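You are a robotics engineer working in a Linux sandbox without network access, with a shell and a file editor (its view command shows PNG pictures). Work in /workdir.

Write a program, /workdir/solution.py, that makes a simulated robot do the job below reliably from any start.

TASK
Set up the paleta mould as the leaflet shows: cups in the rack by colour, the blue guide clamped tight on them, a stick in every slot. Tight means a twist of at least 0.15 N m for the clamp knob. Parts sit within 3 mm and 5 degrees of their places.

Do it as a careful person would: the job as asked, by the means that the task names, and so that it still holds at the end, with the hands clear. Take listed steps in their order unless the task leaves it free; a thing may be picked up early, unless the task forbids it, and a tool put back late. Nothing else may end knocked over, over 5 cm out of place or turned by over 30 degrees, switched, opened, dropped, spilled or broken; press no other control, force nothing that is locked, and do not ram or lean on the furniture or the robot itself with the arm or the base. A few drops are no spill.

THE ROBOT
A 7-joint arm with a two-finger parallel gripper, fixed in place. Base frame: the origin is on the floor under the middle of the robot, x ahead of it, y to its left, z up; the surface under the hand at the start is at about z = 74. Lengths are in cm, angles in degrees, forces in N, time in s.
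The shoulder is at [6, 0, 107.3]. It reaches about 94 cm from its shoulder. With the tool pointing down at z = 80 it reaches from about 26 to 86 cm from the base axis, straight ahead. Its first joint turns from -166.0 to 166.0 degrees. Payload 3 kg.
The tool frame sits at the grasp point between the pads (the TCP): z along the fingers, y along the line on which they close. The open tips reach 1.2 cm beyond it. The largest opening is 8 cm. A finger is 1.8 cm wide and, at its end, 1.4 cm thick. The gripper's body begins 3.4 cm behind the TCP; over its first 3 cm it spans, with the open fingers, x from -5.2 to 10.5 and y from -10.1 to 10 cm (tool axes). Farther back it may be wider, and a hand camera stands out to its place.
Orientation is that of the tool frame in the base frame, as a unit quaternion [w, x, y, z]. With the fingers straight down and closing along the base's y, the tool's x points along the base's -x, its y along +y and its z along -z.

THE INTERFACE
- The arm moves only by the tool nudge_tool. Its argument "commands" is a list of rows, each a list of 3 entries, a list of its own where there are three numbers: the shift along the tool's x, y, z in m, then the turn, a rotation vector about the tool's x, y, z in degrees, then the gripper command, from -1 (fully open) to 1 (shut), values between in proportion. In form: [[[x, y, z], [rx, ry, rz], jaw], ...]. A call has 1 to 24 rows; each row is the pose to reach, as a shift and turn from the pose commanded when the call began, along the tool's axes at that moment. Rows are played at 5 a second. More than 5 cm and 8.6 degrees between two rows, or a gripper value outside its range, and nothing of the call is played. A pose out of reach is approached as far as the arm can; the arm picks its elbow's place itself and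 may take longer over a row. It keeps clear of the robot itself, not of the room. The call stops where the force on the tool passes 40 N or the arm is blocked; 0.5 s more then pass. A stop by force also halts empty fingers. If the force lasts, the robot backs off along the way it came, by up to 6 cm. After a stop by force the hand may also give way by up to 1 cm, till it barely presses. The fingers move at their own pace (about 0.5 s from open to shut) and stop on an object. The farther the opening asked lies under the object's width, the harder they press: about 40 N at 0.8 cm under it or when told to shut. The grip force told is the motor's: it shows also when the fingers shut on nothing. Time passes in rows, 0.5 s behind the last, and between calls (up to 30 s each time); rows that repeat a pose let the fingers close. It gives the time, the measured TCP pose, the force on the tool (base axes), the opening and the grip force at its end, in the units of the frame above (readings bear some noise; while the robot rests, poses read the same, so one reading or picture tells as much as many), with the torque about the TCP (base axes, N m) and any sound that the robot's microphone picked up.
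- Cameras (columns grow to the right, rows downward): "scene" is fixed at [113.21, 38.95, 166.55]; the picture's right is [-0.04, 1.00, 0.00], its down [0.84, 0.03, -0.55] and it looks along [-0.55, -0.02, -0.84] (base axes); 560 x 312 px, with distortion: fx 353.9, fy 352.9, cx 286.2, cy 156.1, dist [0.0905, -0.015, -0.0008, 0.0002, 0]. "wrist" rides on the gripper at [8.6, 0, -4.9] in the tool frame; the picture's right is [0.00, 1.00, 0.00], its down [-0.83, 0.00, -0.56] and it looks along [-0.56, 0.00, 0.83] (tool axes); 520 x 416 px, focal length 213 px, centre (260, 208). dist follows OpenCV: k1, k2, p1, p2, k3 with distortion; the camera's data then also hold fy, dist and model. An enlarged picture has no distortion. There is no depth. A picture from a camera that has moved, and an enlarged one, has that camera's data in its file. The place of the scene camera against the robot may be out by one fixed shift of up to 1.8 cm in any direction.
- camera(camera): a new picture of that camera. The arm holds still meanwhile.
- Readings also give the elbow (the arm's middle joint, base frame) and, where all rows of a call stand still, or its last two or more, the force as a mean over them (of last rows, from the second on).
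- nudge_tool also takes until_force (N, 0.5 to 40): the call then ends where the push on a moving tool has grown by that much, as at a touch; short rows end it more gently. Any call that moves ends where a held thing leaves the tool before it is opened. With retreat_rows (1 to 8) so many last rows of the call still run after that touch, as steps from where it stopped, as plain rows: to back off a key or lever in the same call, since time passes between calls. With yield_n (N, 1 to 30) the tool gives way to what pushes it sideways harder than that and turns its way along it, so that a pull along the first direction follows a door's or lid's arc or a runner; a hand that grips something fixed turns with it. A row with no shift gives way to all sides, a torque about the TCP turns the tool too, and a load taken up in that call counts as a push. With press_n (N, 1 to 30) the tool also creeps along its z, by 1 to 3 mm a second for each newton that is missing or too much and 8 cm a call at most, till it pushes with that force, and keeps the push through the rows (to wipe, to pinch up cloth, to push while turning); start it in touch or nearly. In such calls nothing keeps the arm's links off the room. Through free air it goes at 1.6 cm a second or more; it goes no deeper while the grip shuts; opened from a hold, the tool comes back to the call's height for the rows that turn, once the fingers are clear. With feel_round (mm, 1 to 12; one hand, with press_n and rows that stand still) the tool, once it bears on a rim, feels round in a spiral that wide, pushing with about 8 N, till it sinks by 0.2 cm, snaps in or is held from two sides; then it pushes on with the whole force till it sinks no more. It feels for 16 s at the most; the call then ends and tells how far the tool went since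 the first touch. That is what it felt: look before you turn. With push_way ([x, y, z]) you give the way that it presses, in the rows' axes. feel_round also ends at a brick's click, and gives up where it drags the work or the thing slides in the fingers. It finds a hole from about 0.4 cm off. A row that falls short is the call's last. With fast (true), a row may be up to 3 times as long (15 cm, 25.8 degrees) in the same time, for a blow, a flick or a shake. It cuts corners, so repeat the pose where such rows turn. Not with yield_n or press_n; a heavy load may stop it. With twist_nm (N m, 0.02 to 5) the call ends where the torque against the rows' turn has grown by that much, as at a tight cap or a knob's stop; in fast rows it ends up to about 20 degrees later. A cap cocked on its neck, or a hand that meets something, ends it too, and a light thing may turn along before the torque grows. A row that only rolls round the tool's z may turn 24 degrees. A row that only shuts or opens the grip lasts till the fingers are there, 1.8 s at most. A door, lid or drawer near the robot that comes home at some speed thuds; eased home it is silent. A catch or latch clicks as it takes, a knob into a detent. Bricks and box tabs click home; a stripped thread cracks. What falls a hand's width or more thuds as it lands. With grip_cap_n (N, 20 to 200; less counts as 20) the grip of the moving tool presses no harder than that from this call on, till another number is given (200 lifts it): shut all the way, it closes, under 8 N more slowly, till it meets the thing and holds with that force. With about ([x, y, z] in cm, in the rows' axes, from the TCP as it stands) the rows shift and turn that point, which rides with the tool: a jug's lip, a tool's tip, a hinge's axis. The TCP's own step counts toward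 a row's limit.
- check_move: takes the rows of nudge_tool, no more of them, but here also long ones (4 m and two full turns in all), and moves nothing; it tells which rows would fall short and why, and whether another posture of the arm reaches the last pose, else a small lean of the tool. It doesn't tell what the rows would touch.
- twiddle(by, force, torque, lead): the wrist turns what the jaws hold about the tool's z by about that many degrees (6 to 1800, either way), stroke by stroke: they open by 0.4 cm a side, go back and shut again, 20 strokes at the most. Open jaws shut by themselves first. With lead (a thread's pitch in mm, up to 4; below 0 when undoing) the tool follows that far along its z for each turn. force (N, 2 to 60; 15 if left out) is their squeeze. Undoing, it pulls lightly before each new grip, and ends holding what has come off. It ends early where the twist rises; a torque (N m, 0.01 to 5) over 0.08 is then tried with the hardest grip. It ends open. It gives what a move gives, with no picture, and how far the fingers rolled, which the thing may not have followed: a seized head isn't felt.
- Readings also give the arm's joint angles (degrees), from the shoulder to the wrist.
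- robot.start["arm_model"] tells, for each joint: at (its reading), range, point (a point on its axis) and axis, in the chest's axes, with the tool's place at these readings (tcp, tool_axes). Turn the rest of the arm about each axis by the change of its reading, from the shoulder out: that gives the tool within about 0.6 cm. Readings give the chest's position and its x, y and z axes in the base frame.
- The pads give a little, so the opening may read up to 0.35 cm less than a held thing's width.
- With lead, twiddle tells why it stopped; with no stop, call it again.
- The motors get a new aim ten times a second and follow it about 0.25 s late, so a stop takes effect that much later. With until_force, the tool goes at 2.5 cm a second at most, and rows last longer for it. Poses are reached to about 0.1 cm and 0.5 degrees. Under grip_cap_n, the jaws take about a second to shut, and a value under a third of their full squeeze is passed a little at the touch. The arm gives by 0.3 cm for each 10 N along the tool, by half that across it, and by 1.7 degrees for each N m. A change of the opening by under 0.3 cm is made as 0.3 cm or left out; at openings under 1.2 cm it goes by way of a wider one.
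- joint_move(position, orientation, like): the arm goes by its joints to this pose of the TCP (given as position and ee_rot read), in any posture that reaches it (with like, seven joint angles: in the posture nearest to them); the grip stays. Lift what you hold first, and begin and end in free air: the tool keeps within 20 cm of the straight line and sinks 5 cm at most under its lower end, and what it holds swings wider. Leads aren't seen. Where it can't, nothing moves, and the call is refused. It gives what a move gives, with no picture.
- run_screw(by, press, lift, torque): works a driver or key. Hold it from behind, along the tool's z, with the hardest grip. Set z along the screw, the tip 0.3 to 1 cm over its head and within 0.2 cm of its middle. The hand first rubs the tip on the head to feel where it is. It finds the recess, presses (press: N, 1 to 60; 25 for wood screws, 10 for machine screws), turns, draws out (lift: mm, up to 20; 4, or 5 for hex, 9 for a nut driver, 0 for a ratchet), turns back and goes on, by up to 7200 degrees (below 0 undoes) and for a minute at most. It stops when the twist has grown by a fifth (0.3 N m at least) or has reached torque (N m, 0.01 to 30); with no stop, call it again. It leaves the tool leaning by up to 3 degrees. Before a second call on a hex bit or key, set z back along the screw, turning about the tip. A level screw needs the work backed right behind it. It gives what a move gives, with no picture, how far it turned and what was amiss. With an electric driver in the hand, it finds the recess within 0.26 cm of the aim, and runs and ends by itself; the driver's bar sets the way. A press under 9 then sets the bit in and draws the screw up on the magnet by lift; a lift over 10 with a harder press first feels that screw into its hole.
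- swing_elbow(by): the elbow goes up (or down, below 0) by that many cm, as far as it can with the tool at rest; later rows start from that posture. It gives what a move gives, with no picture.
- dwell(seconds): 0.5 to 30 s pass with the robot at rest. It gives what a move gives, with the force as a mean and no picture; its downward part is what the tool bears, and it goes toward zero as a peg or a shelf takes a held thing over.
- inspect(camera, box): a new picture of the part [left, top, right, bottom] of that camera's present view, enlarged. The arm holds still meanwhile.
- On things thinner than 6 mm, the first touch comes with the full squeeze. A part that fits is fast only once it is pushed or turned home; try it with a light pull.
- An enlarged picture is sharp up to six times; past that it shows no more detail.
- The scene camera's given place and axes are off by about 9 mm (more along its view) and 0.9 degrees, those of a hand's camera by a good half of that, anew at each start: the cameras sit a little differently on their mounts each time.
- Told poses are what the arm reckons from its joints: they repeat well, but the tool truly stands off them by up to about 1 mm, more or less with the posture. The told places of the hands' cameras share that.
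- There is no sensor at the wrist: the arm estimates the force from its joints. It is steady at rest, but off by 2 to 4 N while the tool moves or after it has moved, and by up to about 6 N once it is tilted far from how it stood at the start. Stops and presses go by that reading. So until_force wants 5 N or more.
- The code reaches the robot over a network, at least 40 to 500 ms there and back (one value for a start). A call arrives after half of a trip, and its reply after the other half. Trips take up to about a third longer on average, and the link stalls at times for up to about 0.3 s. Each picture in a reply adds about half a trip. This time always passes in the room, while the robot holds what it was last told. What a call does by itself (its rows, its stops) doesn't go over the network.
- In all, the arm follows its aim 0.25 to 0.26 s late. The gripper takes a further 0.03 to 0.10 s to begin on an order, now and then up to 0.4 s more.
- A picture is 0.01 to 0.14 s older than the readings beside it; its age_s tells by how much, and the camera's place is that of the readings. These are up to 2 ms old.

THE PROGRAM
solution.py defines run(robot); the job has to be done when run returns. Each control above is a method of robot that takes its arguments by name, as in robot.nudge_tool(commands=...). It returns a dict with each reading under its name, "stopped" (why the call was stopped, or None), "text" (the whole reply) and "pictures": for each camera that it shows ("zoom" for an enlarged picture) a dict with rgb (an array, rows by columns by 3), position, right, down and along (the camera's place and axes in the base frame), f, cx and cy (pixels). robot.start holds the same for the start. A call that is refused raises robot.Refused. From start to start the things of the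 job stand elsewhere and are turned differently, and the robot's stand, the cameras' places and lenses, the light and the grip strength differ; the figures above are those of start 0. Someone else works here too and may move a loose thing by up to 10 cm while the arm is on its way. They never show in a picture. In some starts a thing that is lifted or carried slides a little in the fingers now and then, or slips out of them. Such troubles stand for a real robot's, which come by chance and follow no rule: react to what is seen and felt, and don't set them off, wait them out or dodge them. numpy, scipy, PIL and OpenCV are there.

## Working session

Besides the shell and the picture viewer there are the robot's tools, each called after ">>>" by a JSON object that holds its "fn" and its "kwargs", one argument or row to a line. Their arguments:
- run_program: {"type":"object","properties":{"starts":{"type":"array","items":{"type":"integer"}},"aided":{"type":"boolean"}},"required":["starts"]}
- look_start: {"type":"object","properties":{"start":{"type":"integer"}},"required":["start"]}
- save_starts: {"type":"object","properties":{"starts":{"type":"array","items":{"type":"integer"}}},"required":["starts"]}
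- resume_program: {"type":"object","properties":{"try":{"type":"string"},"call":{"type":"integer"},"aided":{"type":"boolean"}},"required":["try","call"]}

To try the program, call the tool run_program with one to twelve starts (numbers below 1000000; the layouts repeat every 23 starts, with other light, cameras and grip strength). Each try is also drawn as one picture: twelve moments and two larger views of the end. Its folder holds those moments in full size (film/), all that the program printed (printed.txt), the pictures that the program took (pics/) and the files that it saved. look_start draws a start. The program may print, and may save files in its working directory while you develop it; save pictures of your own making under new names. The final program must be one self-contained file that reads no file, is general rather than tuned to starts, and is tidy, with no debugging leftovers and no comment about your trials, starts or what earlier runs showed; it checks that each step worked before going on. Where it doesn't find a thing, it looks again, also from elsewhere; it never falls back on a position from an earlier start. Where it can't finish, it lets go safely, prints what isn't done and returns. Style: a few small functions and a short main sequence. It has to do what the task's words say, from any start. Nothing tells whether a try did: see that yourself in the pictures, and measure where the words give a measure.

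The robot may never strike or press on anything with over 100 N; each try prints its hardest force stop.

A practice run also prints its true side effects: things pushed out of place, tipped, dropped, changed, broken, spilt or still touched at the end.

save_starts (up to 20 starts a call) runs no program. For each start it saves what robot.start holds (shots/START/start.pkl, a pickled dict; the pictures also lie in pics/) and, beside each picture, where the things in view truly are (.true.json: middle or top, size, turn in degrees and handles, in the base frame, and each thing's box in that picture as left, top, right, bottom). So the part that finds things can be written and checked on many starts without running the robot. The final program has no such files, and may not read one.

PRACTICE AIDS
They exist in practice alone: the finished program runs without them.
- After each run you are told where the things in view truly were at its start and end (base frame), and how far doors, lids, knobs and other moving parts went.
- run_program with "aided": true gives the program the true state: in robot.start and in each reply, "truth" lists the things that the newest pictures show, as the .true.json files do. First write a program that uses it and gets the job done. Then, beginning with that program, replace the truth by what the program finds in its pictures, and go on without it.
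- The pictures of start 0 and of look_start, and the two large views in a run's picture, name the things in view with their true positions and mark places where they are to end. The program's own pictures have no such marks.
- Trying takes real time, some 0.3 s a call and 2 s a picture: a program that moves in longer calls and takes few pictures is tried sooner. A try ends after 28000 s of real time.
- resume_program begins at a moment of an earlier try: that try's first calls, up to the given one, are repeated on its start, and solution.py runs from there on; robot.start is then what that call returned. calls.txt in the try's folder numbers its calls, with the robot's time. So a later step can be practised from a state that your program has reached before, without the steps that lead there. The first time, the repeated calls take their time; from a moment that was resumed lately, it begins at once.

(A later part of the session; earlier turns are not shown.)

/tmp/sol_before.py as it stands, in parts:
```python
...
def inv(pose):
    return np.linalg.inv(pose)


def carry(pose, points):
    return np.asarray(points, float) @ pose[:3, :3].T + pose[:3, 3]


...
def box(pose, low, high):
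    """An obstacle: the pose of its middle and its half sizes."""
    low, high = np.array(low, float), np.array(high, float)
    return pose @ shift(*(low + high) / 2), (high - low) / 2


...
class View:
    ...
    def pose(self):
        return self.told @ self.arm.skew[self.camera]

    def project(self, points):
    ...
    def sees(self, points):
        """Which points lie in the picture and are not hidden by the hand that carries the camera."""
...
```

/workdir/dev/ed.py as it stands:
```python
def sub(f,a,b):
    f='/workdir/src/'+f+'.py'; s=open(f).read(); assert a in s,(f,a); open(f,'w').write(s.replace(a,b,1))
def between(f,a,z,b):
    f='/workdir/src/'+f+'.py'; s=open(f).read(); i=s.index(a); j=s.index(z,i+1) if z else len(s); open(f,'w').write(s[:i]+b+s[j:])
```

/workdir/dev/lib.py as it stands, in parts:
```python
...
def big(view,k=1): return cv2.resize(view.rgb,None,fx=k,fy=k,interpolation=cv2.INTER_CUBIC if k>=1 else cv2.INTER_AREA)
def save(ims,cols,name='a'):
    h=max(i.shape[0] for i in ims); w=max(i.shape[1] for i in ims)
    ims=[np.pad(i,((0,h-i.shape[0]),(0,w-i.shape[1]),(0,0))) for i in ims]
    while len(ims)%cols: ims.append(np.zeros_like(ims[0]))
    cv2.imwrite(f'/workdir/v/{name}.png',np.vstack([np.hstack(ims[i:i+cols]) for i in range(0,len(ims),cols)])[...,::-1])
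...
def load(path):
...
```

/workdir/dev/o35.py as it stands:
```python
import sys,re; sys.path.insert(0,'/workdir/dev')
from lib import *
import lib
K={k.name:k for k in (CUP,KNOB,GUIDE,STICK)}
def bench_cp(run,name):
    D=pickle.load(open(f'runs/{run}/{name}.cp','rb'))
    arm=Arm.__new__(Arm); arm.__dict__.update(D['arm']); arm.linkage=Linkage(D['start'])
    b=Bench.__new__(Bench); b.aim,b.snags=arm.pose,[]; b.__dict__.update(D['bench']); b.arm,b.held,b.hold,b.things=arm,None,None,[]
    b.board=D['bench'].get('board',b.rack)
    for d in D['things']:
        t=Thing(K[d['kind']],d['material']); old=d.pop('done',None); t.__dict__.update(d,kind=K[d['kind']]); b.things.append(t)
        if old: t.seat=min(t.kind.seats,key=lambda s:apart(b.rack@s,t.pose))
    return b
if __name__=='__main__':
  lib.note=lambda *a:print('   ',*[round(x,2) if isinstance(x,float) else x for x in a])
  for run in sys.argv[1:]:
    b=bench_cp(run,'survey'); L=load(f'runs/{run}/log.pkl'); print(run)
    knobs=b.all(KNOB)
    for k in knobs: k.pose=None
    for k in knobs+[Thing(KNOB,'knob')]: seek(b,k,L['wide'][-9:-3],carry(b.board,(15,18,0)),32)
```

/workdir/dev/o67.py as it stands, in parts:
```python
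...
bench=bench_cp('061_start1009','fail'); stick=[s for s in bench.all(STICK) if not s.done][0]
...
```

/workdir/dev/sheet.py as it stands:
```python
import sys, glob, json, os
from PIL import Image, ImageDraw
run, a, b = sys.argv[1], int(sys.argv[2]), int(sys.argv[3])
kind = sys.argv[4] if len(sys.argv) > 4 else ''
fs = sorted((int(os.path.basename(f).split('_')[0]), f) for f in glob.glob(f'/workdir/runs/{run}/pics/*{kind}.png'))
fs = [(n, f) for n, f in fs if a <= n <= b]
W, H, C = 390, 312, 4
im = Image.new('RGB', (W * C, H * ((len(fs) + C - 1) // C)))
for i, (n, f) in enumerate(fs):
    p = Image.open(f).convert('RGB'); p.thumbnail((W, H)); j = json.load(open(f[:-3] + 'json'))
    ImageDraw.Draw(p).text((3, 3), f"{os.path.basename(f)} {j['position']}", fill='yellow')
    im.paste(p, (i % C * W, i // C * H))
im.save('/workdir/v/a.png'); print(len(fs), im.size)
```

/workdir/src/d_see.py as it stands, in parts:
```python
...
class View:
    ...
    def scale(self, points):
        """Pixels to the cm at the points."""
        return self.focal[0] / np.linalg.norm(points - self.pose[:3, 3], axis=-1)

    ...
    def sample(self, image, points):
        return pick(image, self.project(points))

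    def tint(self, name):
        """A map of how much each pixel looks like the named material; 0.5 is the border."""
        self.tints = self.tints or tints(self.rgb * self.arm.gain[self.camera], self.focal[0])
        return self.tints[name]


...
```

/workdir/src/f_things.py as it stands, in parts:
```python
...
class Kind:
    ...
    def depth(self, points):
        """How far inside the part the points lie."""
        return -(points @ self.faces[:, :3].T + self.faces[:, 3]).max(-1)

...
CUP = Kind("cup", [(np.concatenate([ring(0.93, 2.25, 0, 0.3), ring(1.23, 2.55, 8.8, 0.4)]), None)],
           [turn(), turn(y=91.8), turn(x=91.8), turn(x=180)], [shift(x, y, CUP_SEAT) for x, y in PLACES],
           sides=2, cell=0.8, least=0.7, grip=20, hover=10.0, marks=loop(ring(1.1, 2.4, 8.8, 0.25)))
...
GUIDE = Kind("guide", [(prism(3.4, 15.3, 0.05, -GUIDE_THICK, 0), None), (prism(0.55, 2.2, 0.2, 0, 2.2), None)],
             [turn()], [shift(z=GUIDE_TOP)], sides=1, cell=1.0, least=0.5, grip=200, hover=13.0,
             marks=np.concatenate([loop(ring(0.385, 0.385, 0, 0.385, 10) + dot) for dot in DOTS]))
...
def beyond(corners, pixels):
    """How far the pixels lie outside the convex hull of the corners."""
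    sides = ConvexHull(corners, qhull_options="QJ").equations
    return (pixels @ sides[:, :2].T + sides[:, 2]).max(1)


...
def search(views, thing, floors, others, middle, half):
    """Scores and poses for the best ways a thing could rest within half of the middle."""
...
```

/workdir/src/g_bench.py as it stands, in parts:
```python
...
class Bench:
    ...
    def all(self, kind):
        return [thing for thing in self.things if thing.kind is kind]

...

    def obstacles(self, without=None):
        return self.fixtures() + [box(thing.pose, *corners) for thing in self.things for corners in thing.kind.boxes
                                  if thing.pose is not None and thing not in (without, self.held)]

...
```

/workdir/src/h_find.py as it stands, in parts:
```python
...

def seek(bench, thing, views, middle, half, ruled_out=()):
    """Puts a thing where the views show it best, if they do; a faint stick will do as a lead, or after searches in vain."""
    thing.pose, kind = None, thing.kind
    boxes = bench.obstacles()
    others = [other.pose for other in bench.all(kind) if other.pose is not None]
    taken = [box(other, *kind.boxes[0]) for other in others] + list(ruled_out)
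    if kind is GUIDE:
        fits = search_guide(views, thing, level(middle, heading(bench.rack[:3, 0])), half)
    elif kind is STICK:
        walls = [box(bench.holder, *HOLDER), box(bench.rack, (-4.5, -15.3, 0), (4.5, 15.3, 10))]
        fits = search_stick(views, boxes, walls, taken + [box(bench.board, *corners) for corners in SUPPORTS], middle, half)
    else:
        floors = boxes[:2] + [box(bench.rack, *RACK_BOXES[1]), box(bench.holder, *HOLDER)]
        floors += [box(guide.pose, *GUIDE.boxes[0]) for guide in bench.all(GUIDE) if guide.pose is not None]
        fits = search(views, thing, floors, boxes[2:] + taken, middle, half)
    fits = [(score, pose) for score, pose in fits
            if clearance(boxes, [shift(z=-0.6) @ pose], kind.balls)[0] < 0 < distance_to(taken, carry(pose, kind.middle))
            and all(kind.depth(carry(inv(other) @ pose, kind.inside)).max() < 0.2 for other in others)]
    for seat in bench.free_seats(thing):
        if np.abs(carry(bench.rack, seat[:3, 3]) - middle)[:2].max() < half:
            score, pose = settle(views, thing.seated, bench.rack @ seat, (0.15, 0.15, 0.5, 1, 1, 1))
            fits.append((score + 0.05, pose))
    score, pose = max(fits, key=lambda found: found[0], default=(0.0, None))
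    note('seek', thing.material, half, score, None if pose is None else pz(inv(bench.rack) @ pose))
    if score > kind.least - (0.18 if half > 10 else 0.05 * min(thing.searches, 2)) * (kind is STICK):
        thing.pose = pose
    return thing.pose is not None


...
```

>>> {"fn": "run_program", "kwargs": {
  "starts": [1,3],
  "aided": true
}}

```text
start 1: the program ran to its end; ended at 1028 s after 585 calls; force stops 0; side effects: none; picture: runs/065_start1/film.png
truly, at the start (base frame, cm): red paleta cup middle [60.7, -22.5, 79.6], turned -31.0 degrees; paleta stick middle [62.3, 27.5, 80.9], turned 90.0 degrees; red paleta cup middle [73.0, -34.9, 79.6], turned -136.0 degrees; paleta stick middle [56.3, 27.5, 80.9], turned 90.0 degrees; yellow paleta cup middle [49.6, -17.8, 79.6], turned -135.0 degrees; paleta stick middle [62.3, 31.7, 80.9], turned 90.0 degrees; yellow paleta cup middle [67.9, -17.8, 79.6], turned 161.0 degrees; paleta stick middle [56.3, 31.7, 80.9], turned 90.0 degrees; green paleta cup middle [74.1, -22.7, 79.6], turned 99.0 degrees; paleta stick middle [62.3, 35.9, 80.9], turned 90.0 degrees; green paleta cup middle [54.6, -29.5, 79.6], turned -178.0 degrees; paleta stick middle [56.3, 35.9, 80.9], turned 90.0 degrees; purple paleta cup middle [60.5, -15.5, 79.6], turned 90.0 degrees; paleta stick middle [62.3, 40.1, 80.9], turned 90.0 degrees; purple paleta cup middle [60.4, -32.4, 79.6], turned 90.0 degrees; paleta stick middle [56.3, 40.1, 80.9], turned 90.0 degrees
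truly, at the end (base frame, cm): red paleta cup middle [60.7, -22.5, 79.6], turned -31.0 degrees; paleta stick middle [34.2, 44.6, 74.1], turned 150.0 degrees; red paleta cup middle [73.0, -34.9, 79.6], turned -136.0 degrees; paleta stick middle [56.4, 27.5, 80.9], turned 90.0 degrees; yellow paleta cup middle [49.6, -17.8, 79.6], turned -135.0 degrees; paleta stick middle [62.3, 31.7, 80.9], turned 90.0 degrees; yellow paleta cup middle [67.9, -17.8, 79.6], turned 160.0 degrees; paleta stick middle [56.4, 31.7, 80.9], turned 90.0 degrees; green paleta cup middle [74.1, -22.7, 79.6], turned 99.0 degrees; paleta stick middle [62.3, 35.9, 80.9], turned 90.0 degrees; green paleta cup middle [54.6, -29.5, 79.6], turned -178.0 degrees; paleta stick middle [38.3, 48.2, 74.1], turned -15.0 degrees; purple paleta cup middle [60.5, -15.5, 79.6], turned 90.0 degrees; paleta stick middle [62.3, 40.1, 80.9], turned 90.0 degrees; purple paleta cup middle [60.4, -32.4, 79.6], turned 90.0 degrees; paleta stick middle [45.4, -1.2, 74.5], turned -180.0 degrees

start 3: the program ran to its end; ended at 637 s after 397 calls; force stops 1, the hardest at 47 N; side effects: none; picture: runs/065_start3/film.png
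truly, at the start (base frame, cm): red paleta cup middle [70.0, 22.6, 79.6], turned 135.0 degrees; paleta stick middle [35.2, 60.0, 80.9], turned 135.0 degrees; red paleta cup middle [89.4, 27.2, 79.6], turned 107.0 degrees; paleta stick middle [31.0, 55.8, 80.9], turned 135.0 degrees; yellow paleta cup middle [59.0, 23.0, 79.6], turned 135.0 degrees; paleta stick middle [32.3, 63.0, 80.9], turned 135.0 degrees; yellow paleta cup middle [74.1, 44.4, 79.6], turned -107.0 degrees; paleta stick middle [28.0, 58.7, 80.9], turned 135.0 degrees; green paleta cup middle [82.2, 34.9, 79.6], turned 178.0 degrees; paleta stick middle [29.3, 65.9, 80.9], turned 135.0 degrees; green paleta cup middle [69.1, 16.3, 79.6], turned -88.0 degrees; paleta stick middle [25.1, 61.7, 80.9], turned 135.0 degrees; purple paleta cup middle [67.2, 30.8, 79.6], turned 139.0 degrees; paleta stick middle [26.3, 68.9, 80.9], turned 135.0 degrees; purple paleta cup middle [80.0, 17.3, 79.6], turned 124.0 degrees; paleta stick middle [22.1, 64.7, 80.9], turned 135.0 degrees
truly, at the end (base frame, cm): red paleta cup middle [74.6, 42.9, 76.8], turned -44.0 degrees; paleta stick middle [35.2, 60.0, 80.9], turned 135.0 degrees; red paleta cup middle [89.4, 27.2, 79.6], turned 106.0 degrees; paleta stick middle [31.0, 55.8, 80.9], turned 135.0 degrees; yellow paleta cup middle [59.0, 23.0, 79.6], turned 135.0 degrees; paleta stick middle [32.3, 63.0, 80.9], turned 135.0 degrees; yellow paleta cup middle [82.0, 48.2, 75.1], turned -53.0 degrees; paleta stick middle [28.0, 58.7, 80.9], turned 135.0 degrees; green paleta cup middle [82.2, 34.9, 79.6], turned 178.0 degrees; paleta stick middle [29.3, 65.9, 80.9], turned 135.0 degrees; green paleta cup middle [44.0, 40.0, 80.1], turned -45.0 degrees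; paleta stick middle [25.1, 61.7, 80.9], turned 135.0 degrees; purple paleta cup middle [67.2, 30.8, 79.6], turned 139.0 degrees; paleta stick middle [26.3, 68.9, 80.9], turned 135.0 degrees; purple paleta cup middle [80.0, 17.3, 79.6], turned 124.0 degrees; paleta stick middle [22.1, 64.7, 80.9], turned 135.0 degrees
```

```bash
cd /workdir; for r in 065_start1 065_start3; do echo == $r; grep -E "TROUBLE|  !|RAKE|FETCH|FAR|END|KNOCK|plan |seated|NOW|DRAG|LAID|FREED|BYST" runs/$r/out.txt | sed 's/  */ /g; s/hold \[.*//; s/stopped in row//; s/the commanded pose is now the measured one//' | cut -c1-220; done
```

```text
== 065_start1
[60] LAID
[88] NOW stick [-8.63 8.37 0.07] 89.6 None
[88] DRAG [ -8.67 2.67 0.08 -69.05 69.53 68.95] [ -8.78 12.61 1.44 157.78 -57.43 34.98] [-6.06 3.5 0. ]
[175] NOW stick [-13.31 9.94 -1.06] 71.09 5.15
[196] ! nudge_tool t=324.1 None {'heard': 'thud'} [35.05, 45.91, 91.21] [56.3, 12.3, 1.4, 128.5, -0.3, 39.1, -2.3] 3.0
[196] FREED
[211] LAID
[238] NOW stick [ 0.85 18.32 -0.04] -0.52 None
[238] DRAG [-4.85 18.37 -0.01 0.41 90.24 -0.41] [ 5.67 17.57 1.35 0. -148. 0. ] [2. 0. 0.]
[273] NOW stick [ 2.64 18.41 -0.01] -0.35 5.7
[287] FREED
[303] LAID
[339] NOW stick [-9.52 -8.47 0.04] 90.05 None
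[339] DRAG [ -9.51 -14.17 0.03 -69.29 69.23 69.34] [ -8.83 -2.77 1.28 -179.32 -0. -15.69] [-8. 13.85 0. ]
[572] NOW stick [-17.46 44.21 -1.19] -120.18 4.44
[584] ! nudge_tool t=1025.8 None {'heard': 'thud'} [41.06, 45.84, 91.25] [50.7, 17.1, 2.0, 121.3, -1.2, 41.5, -6.8] 3.0
[584] FREED
[585] END cpu 225.37 MB 1614
== 065_start3
[32] KNOCK 0.25
[80] NOW green cup [30.16 -4.89 1.25] -3.19 None
[80] FETCH green cup 4.92 [25.74 -4.55 1.39 72.09 68.25 66.14] 88.2 [ 0.15 2.13 -0.06 29.48 -52.95 90.34] 2.5
[93] TROUBLE the green cup sits askew in the hand [ 25.67 -4.51 7.06 163.45 -26.95 53.12] 2.0
[121] NOW green cup [-19.52 42.63 1.42] -14.34 4.13
[121] FREED
[121] plan green cup 4.13 [-23.78 43.72 1.56 76.94 59.74 57.89] 
[146] plan green cup 0.1 [-19.91 44.01 -1.21 0. 0. 93. ] 
[176] seated green cup True 0.92 [ 0.04 0.09 -0.11 0.25 -0.02 -0.01]
[176] KNOCK 1.7
[192] ! nudge_tool t=327.3  5: the force on the tool passed its limit at 47 N (the readings are from af {} [76.08, 47.0, 89.84] [32.3, 56.3, 1.7, 64.6, 5.8, 35.6, -16.1] 2.38
[192] TROUBLE a move was stopped:  5: the force on the tool passed its limit at 47 N (the readings are from after the stop);  [ 25.01 -14.58 14.64 0.09 155.93 -0.14] 2.38
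[222] KNOCK 2.04
[282] NOW red cup [ 24.39 -39.7 1.48] 9.03 None
[282] TROUBLE the red cup is out of reach [ 14.77 -38.09 16.58 25.71 166.16 -2.86] 6.47
[355] NOW red cup [ 22.84 -38.7 3.2 ] 0.0 None
[355] FETCH red cup 4.4 [ 22.85 -38.6 -1.2 0. 0. -22. ] 90.22 [ -1.14 0.04 8.93 167.55 -6.73 60.98] 5.5
[361] TROUBLE something has moved [ 21.84 -38.2 11.23 156.8 -37.12 56.69] 6.78
[377] NOW red cup [ 22.66 -39.71 3.2 ] 11.71 None
[377] TROUBLE the red cup is out of reach [ 13.51 -40.06 18.38 -12.33 167.54 1.2 ] 6.78
[389] NOW red cup [ 22.7 -38.58 3.2 ] 0.0 None
[389] FETCH red cup 4.78 [ 22.7 -38.49 -1.2 0. 0. -22.17] 90.04 [ -1.13 0.04 8.93 167.62 -6.44 61.01] 5.5
[395] TROUBLE something has moved [ 21.7 -38.1 11.22 156.52 -37.41 57.06] 6.78
[395] TROUBLE GAVE UP something has moved
[397] END cpu 85.57 MB 651
```

View /workdir/runs/065_start3/film.png

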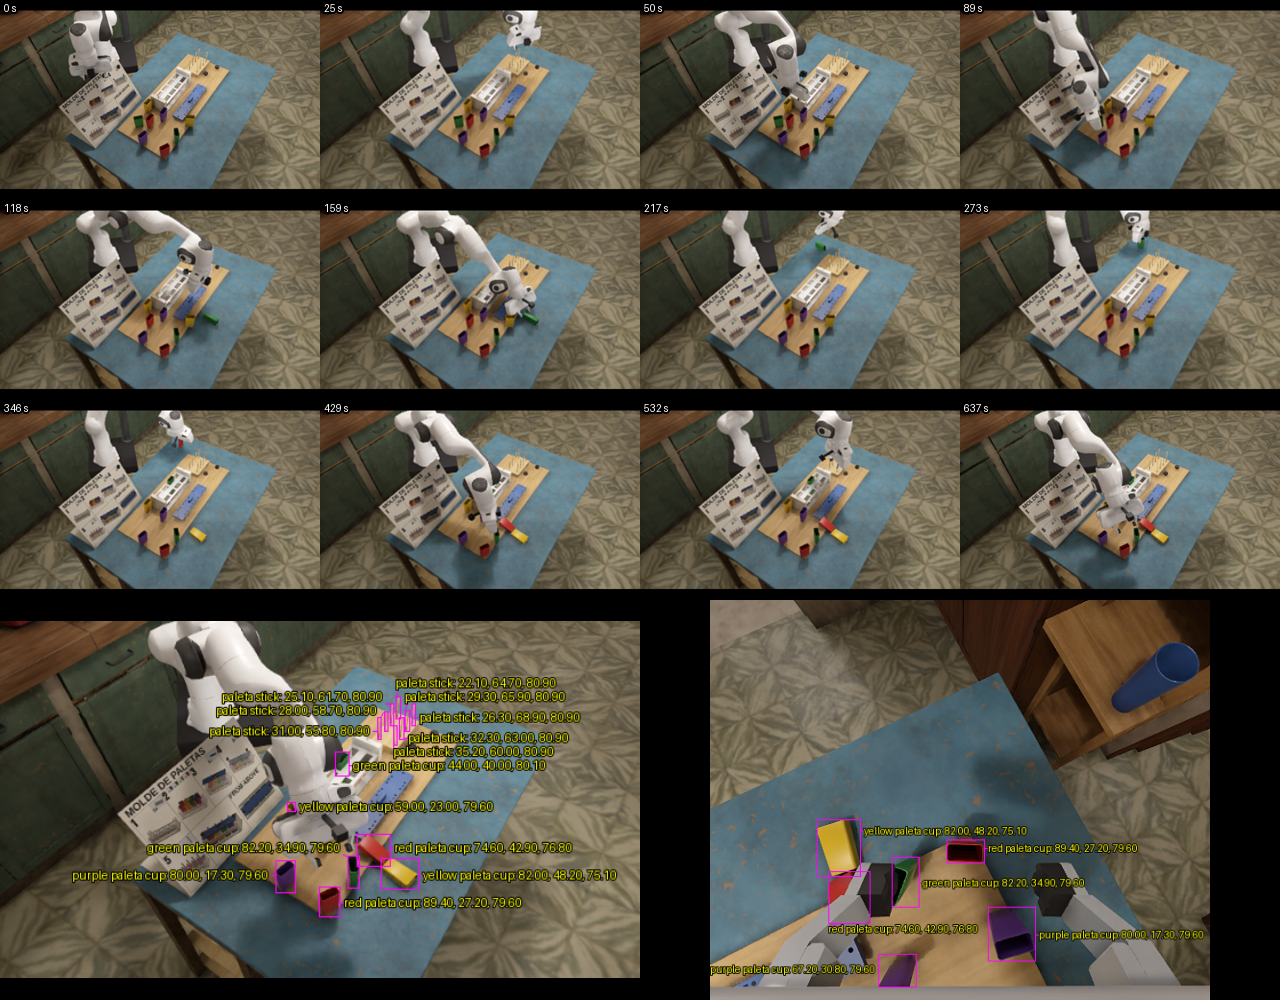

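```bash
cd /workdir; grep -E "seek red|hover red" runs/065_start3/out.txt | sed 's/  */ /g' | cut -c1-120; echo; awk -F'[][]' '$2>=339 && $2<=572' runs/065_start1/out.txt | grep -E "seek|lower" | sed 's/  */ /g' | cut -c1-110 | head -24; python3 dev/sheet.py 065_start3 236 262 zoom
```

```text
[32] seek red 32 0.95 [ 20.43 -38. -0.08 0. 0. -29.03]
[32] seek red 32 0.92 [ 3.54 -27.47 -0.04 0. 0. -2.21]
[182] hover red cup 0.96 [ 0.01 -0.11 -0.04 0. 0. 2.37]
[222] seek red 7 0.96 [-19.9 44.85 -1.37 0. 0. 2.11]
[227] hover red cup 0.97 [0.01 0.02 0.01 0. 0. 0.22]
[259] seek red 7 0.82 [ 17.93 -16.7 8.81 161.44 -79.61 -0. ]
[259] seek red 20 0.9 [ 21.56 -40.16 7.63 166.41 -68.61 -0. ]
[271] seek red 7 0.79 [ 22.42 -38.48 -1.2 0. 0. -28.06]
[271] seek red 20 0.72 [ 24.71 -45.19 1.57 14.01 -122.33 -118.54]
[282] seek red 7 0.79 [ 20.05 -40.39 1.61 66. 77.32 74.92]
[291] seek red 7 0.84 [ 28.76 -42.39 0.31 -114.89 26.3 111.34]
[291] seek red 20 0.77 [ 28.98 -39. 1.61 75.99 -61.51 -59.61]
[302] seek red 7 0.8 [ 28.41 -43.49 0.3 -103.88 41.05 100.67]
[302] seek red 20 0.77 [ 28.91 -38.81 1.62 76.46 -60.64 -58.77]
[311] seek red 7 0.83 [ 22.92 -39.11 7.6 177.65 29.01 0. ]
[311] seek red 20 0.85 [ 28.62 -42.43 0.31 -114.07 27.52 110.55]
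[321] seek red 7 0.87 [ 22.45 -38.69 7.59 170.46 -57.83 -0. ]
[321] seek red 20 0.81 [ 28.23 -43.6 0.31 -103.86 41.07 100.65]
[344] seek red 62 0.75 [ 22.78 -38.84 7.61 86.54 157.83 0. ]
[355] seek red 7 0.73 [ 22.84 -38.7 -1.2 0. 0. -22.05]
[361] hover red cup 0.49 [-0.45 0.05 -0. -0. -0. -6.5 ]
[377] seek red 7 0.74 [ 22.66 -39.71 7.6 113.63 139.6 0. ]
[389] seek red 7 0.75 [ 22.7 -38.58 -1.2 0. 0. -22.22]
[395] hover red cup 0.46 [-0.25 0.03 0. 0. -0. -6.24]

[339] seek stick 7 0.87 [ -9.51 -14.17 0.03 -69.29 69.23 69.34]
[348] lower True [ 0.08 0.04 -0.27 0.03 -0.02 -0.25] [-1.5 -0.7 2.4]
[381] seek stick 7 0.44 [-10.98 16.57 -0.94 89.99 0.02 0. ]
[381] seek stick 20 0.65 [-11.7 0.46 -0.74 89.94 0.42 0.41]
[404] seek stick 7 0.57 [ -11.56 -10.96 -0.74 0.48 -127.13 -126.99]
[404] seek stick 20 0.36 [-2.64 -3.18 0.71 -0.03 -0.02 -0.02]
[426] seek stick 62 0.53 [-15.98 -37.82 9.42 145.4 -9.28 -28. ]
[476] seek stick 7 0.44 [-17.86 -43.8 4.15 -69.33 83.1 56.61]
[476] seek stick 20 0.42 [ -9.96 -25.98 9.39 49.11 112.18 90.34]
[523] seek stick 7 0.34 [ 4.1 -14.86 -0.21 63.61 -38.8 -54.7 ]
[523] seek stick 20 0.42 [-18.28 -42.72 6.86 11.3 137.8 106.88]
[545] seek stick 62 0.93 [-20.28 39.29 -1.15 -46.88 81.09 46.71]
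[572] seek stick 7 0.89 [-14.6 49.14 -1.19 90.83 52.25 -90.87]
4 (1560, 312)
```

View /workdir/v/a.png

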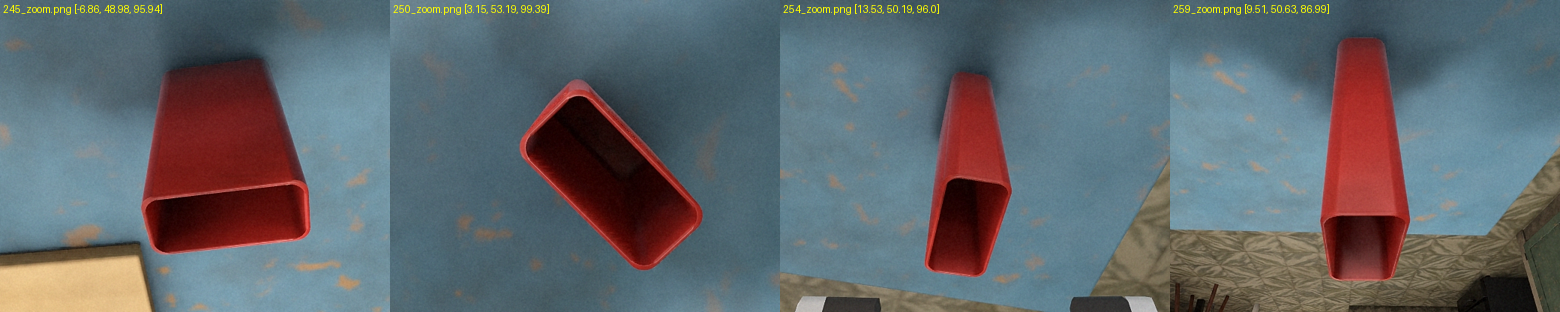

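```bash
cd /workdir; cat > /tmp/e5.py <<'E'
import sys; sys.path.insert(0,'/workdir/dev')
from ed import sub
sub('f_things','''def settle(views, thing, pose, spread''','''def lines_up(views, thing, pose, twin):
    """Whether the thing, at that pose, would mostly coincide with its twin in every view that shows it."""
    points, corners = carry(pose, thing.kind.inside), carry(twin.pose, twin.kind.corners)
    shares = [view.sees(corners).any() and (beyond(view.project(corners), view.project(points)) < 0).mean()
              for view in views if view.sees(points).mean() > 0.5]
    return min(shares, default=0) > 0.45


def settle(views, thing, pose, spread''')
sub('h_find','''            and all(kind.depth(carry(inv(other) @ pose, kind.inside)).max() < 0.2 for other in others)]
''','''            and all(kind.depth(carry(inv(other.pose) @ pose, kind.inside)).max() < 0.2 for other in others)
            and not any(lines_up(views, thing, pose, other) for other in others if kind is CUP and other.material == thing.material)]
''')
sub('h_find','''    others = [other.pose for other in bench.all(kind) if other.pose is not None]
    taken = [box(other, *kind.boxes[0]) for other in others]''','''    others = [other for other in bench.all(kind) if other.pose is not None]
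    taken = [box(other.pose, *kind.boxes[0]) for other in others]''')
E
python3 /tmp/e5.py; cat > dev/o72.py <<'E'
import sys,time; sys.path.insert(0,'dev')
from o35 import *
b=bench_cp('065_start3','survey'); L=load('runs/065_start3/log.pkl')
lib.note=lambda *a:print('   ',*[round(x,2) if isinstance(x,float) else x for x in a])
t=b.all(CUP)[4]; print('truth',carry(inv(b.rack),(74.6,42.9,76.8)))
for n in (259,271):
    close=[v for v in L['located'] if v.n==n]; wide=[v for v in L['around'] if v.n==n]
    print(n,len(close),len(wide))
    for views,half in ((close,7),(wide,20)):
        if seek(b,t,views,carry(b.board,(24.5,-20,0)),half): print('     middle',carry(inv(b.rack),t.middle),t.pose[:3,2])
close=[v for v in L['located'] if v.n==259]; wide=[v for v in L['around'] if v.n==259]
save([big(v,0.7) for v in close+wide],3)
E
python3 dev/o72.py
```

```text
truth [ 21.06 -16.43   1.6 ]
259 3 3
    seek red 7 0.82 [ 17.93 -16.7    8.81 161.44 -79.61  -0.  ]
     middle [ 17.93 -16.7    4.41] [-0. -0. -1.]
    seek red 20 0.84 [ 24.77 -46.63   0.3  -81.53  62.8   79.01]
     middle [ 23.65 -42.38   0.16] [-0.86  0.5  -0.03]
271 3 4
    seek red 7 0.0 None
    seek red 20 0.72 [ 17.74 -12.03   2.81  91.52   8.38   8.12]
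     middle [ 18.54 -16.36   2.67] [ 0.82 -0.57 -0.03]
```

View /workdir/v/a.png

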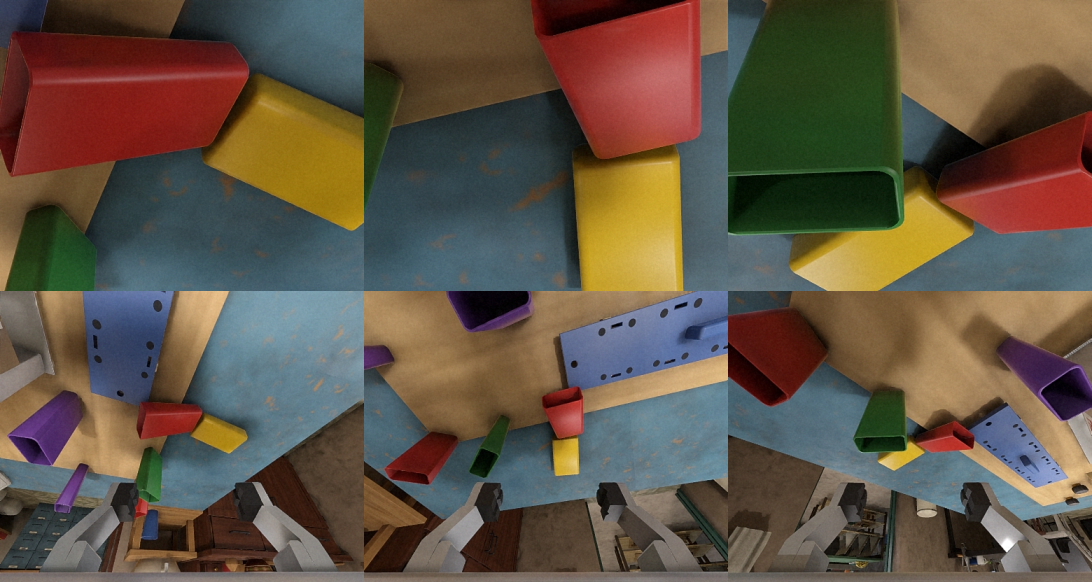

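```bash
cd /workdir; cat > /tmp/e6.py <<'E'
import sys; sys.path.insert(0,'/workdir/dev')
from ed import sub
s=open('/workdir/src/f_things.py').read()
i=s.index('def lines_up('); j=s.index('def settle(')
s=s[:i]+'''def shows_apart(views, thing, pose, twin):
    """Whether some view shows the thing at that pose outside the image of its twin."""
    points, corners, shares = carry(pose, thing.kind.inside), carry(twin.pose, twin.kind.corners), []
    for view in views:
        outside = beyond(view.project(corners), view.project(points)) > 0.4 * view.scale(twin.middle) if view.sees(corners).any() else True
        shares.append((view.sample(view.tint(thing.material), points) * (view.sees(points) & outside)).mean())
    return max(shares) > 0.3


'''+s[j:]
open('/workdir/src/f_things.py','w').write(s)
s=open('/workdir/src/h_find.py').read()
i=s.index('def seek('); j=s.index('    if kind is GUIDE:\n        fits = search_guide')
s=s[:i]+'''def seek(bench, thing, views, middle, half, ruled_out=()):
    """Puts a thing where the views show it best, if they do; a faint stick will do as a lead, or after searches in vain.

    A cup may lie where one of another colour stood, unless that one has been seen there since.
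    """
    thing.pose, kind = None, thing.kind
    boxes = bench.obstacles()
    doubtful = [cup for cup in bench.all(CUP) if kind is CUP and cup.material != thing.material and not (cup.sure or cup.done)]
    others = [other for other in bench.all(kind) if other.pose is not None and other not in doubtful]
    taken = [box(other.pose, *kind.boxes[0]) for other in others] + list(ruled_out)
'''+s[j:]
open('/workdir/src/h_find.py','w').write(s)
sub('h_find','''fits = search(views, thing, floors, boxes[2:] + taken, middle, half)''','''fits = search(views, thing, floors, bench.obstacles(*doubtful)[2:] + taken, middle, half)''')
sub('h_find','''            and not any(lines_up(views, thing, pose, other) for other in others if kind is CUP and other.material == thing.material)]
''','''            and all(shows_apart(views, thing, pose, twin) for twin in others if kind is CUP and twin.material == thing.material)]
''')
sub('g_bench','''    def obstacles(self, without=None):''','''    def obstacles(self, *without):''')
sub('g_bench','''thing not in (without, self.held)]''','''thing not in (*without, self.held)]''')
E
python3 /tmp/e6.py; sed -i 's/^t=b.all(CUP)\[4\];/for c in b.all(CUP): c.sure=False\nt=b.all(CUP)[4];/' dev/o72.py; python3 dev/o72.py; grep -n "def scale" -A4 src/d_see.py;  grep -n "def sees" -A5 src/d_see.py; grep -n "def project" -A10 src/d_see.py
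```

```text
truth [ 21.06 -16.43   1.6 ]
259 3 3
    seek red 7 0.91 [  25.04  -16.3    -0.38   95.94    1.58 -151.34]
     middle [ 21.06 -16.4    1.49] [-0.62 -0.66  0.43]
    seek red 20 0.85 [  25.82  -17.3     1.5  -125.01    8.95  121.14]
     middle [ 21.46 -16.67   1.36] [-0.8  -0.6  -0.03]
271 3 4
    seek red 7 0.0 None
    seek red 20 0.81 [  23.87  -19.44    1.51 -104.66   40.11  101.42]
     middle [ 20.6  -16.5    1.37] [-1.   -0.05 -0.03]
37:    def scale(self, points):
38-        """Pixels to the cm at the points."""
39-        return self.focal[0] / np.linalg.norm(points - self.pose[:3, 3], axis=-1)
40-
41-    def sees(self, points):
41:    def sees(self, points):
42-        """Which points lie in the picture and are not hidden by the hand that carries the camera."""
43-        pixels = self.project(points)
44-        seen = ((pixels > 2) & (pixels < np.array(self.rgb.shape[1::-1]) - 3)).all(-1)
45-        if self.camera == "wrist":
46-            eye, local = carry(inv(self.tool), self.pose[:3, 3]), carry(inv(self.tool), points)
26:    def project(self, points):
27-        local = carry(inv(self.pose), points)
28-        flat = np.clip(local[..., :2] / np.maximum(local[..., 2:], 1e-3), -9, 9)
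29-        if self.dist is not None:
30-            k1, k2, p1, p2, k3 = self.dist
31-            x, y = flat[..., 0], flat[..., 1]
32-            r = np.minimum(x * x + y * y, 1.5)
33-            flat = flat * (1 + r * (k1 + r * (k2 + r * k3)))[..., None] + np.stack(
34-                [2 * p1 * x * y + p2 * (r + 2 * x * x), p1 * (r + 2 * y * y) + 2 * p2 * x * y], -1)
35-        return flat * self.focal + self.centre
36-
```

```bash
cd /workdir && dev/final && wc -l solution.py && python3 -c "import ast;ast.parse(open('solution.py').read());print('ok')" && grep -n -i -E "debug|truth|open\(|pickle|imwrite|\.save\(|TODO|start [0-9]" solution.py; cp solution.py final_v3.py; cp -r src src_bak5; cat dev/final
```

```text
  2328  15249 118267 solution.py
2328 solution.py
ok
#!/bin/sh
cd /workdir && cat src/[a-z]_*.py | grep -vE '^\s*(note|keep|checkpoint)\(' > solution.py && python3 -c "import solution" && grep -nE 'LOG|pz\(|checkpoint|keep\(' solution.py; wc solution.py
```

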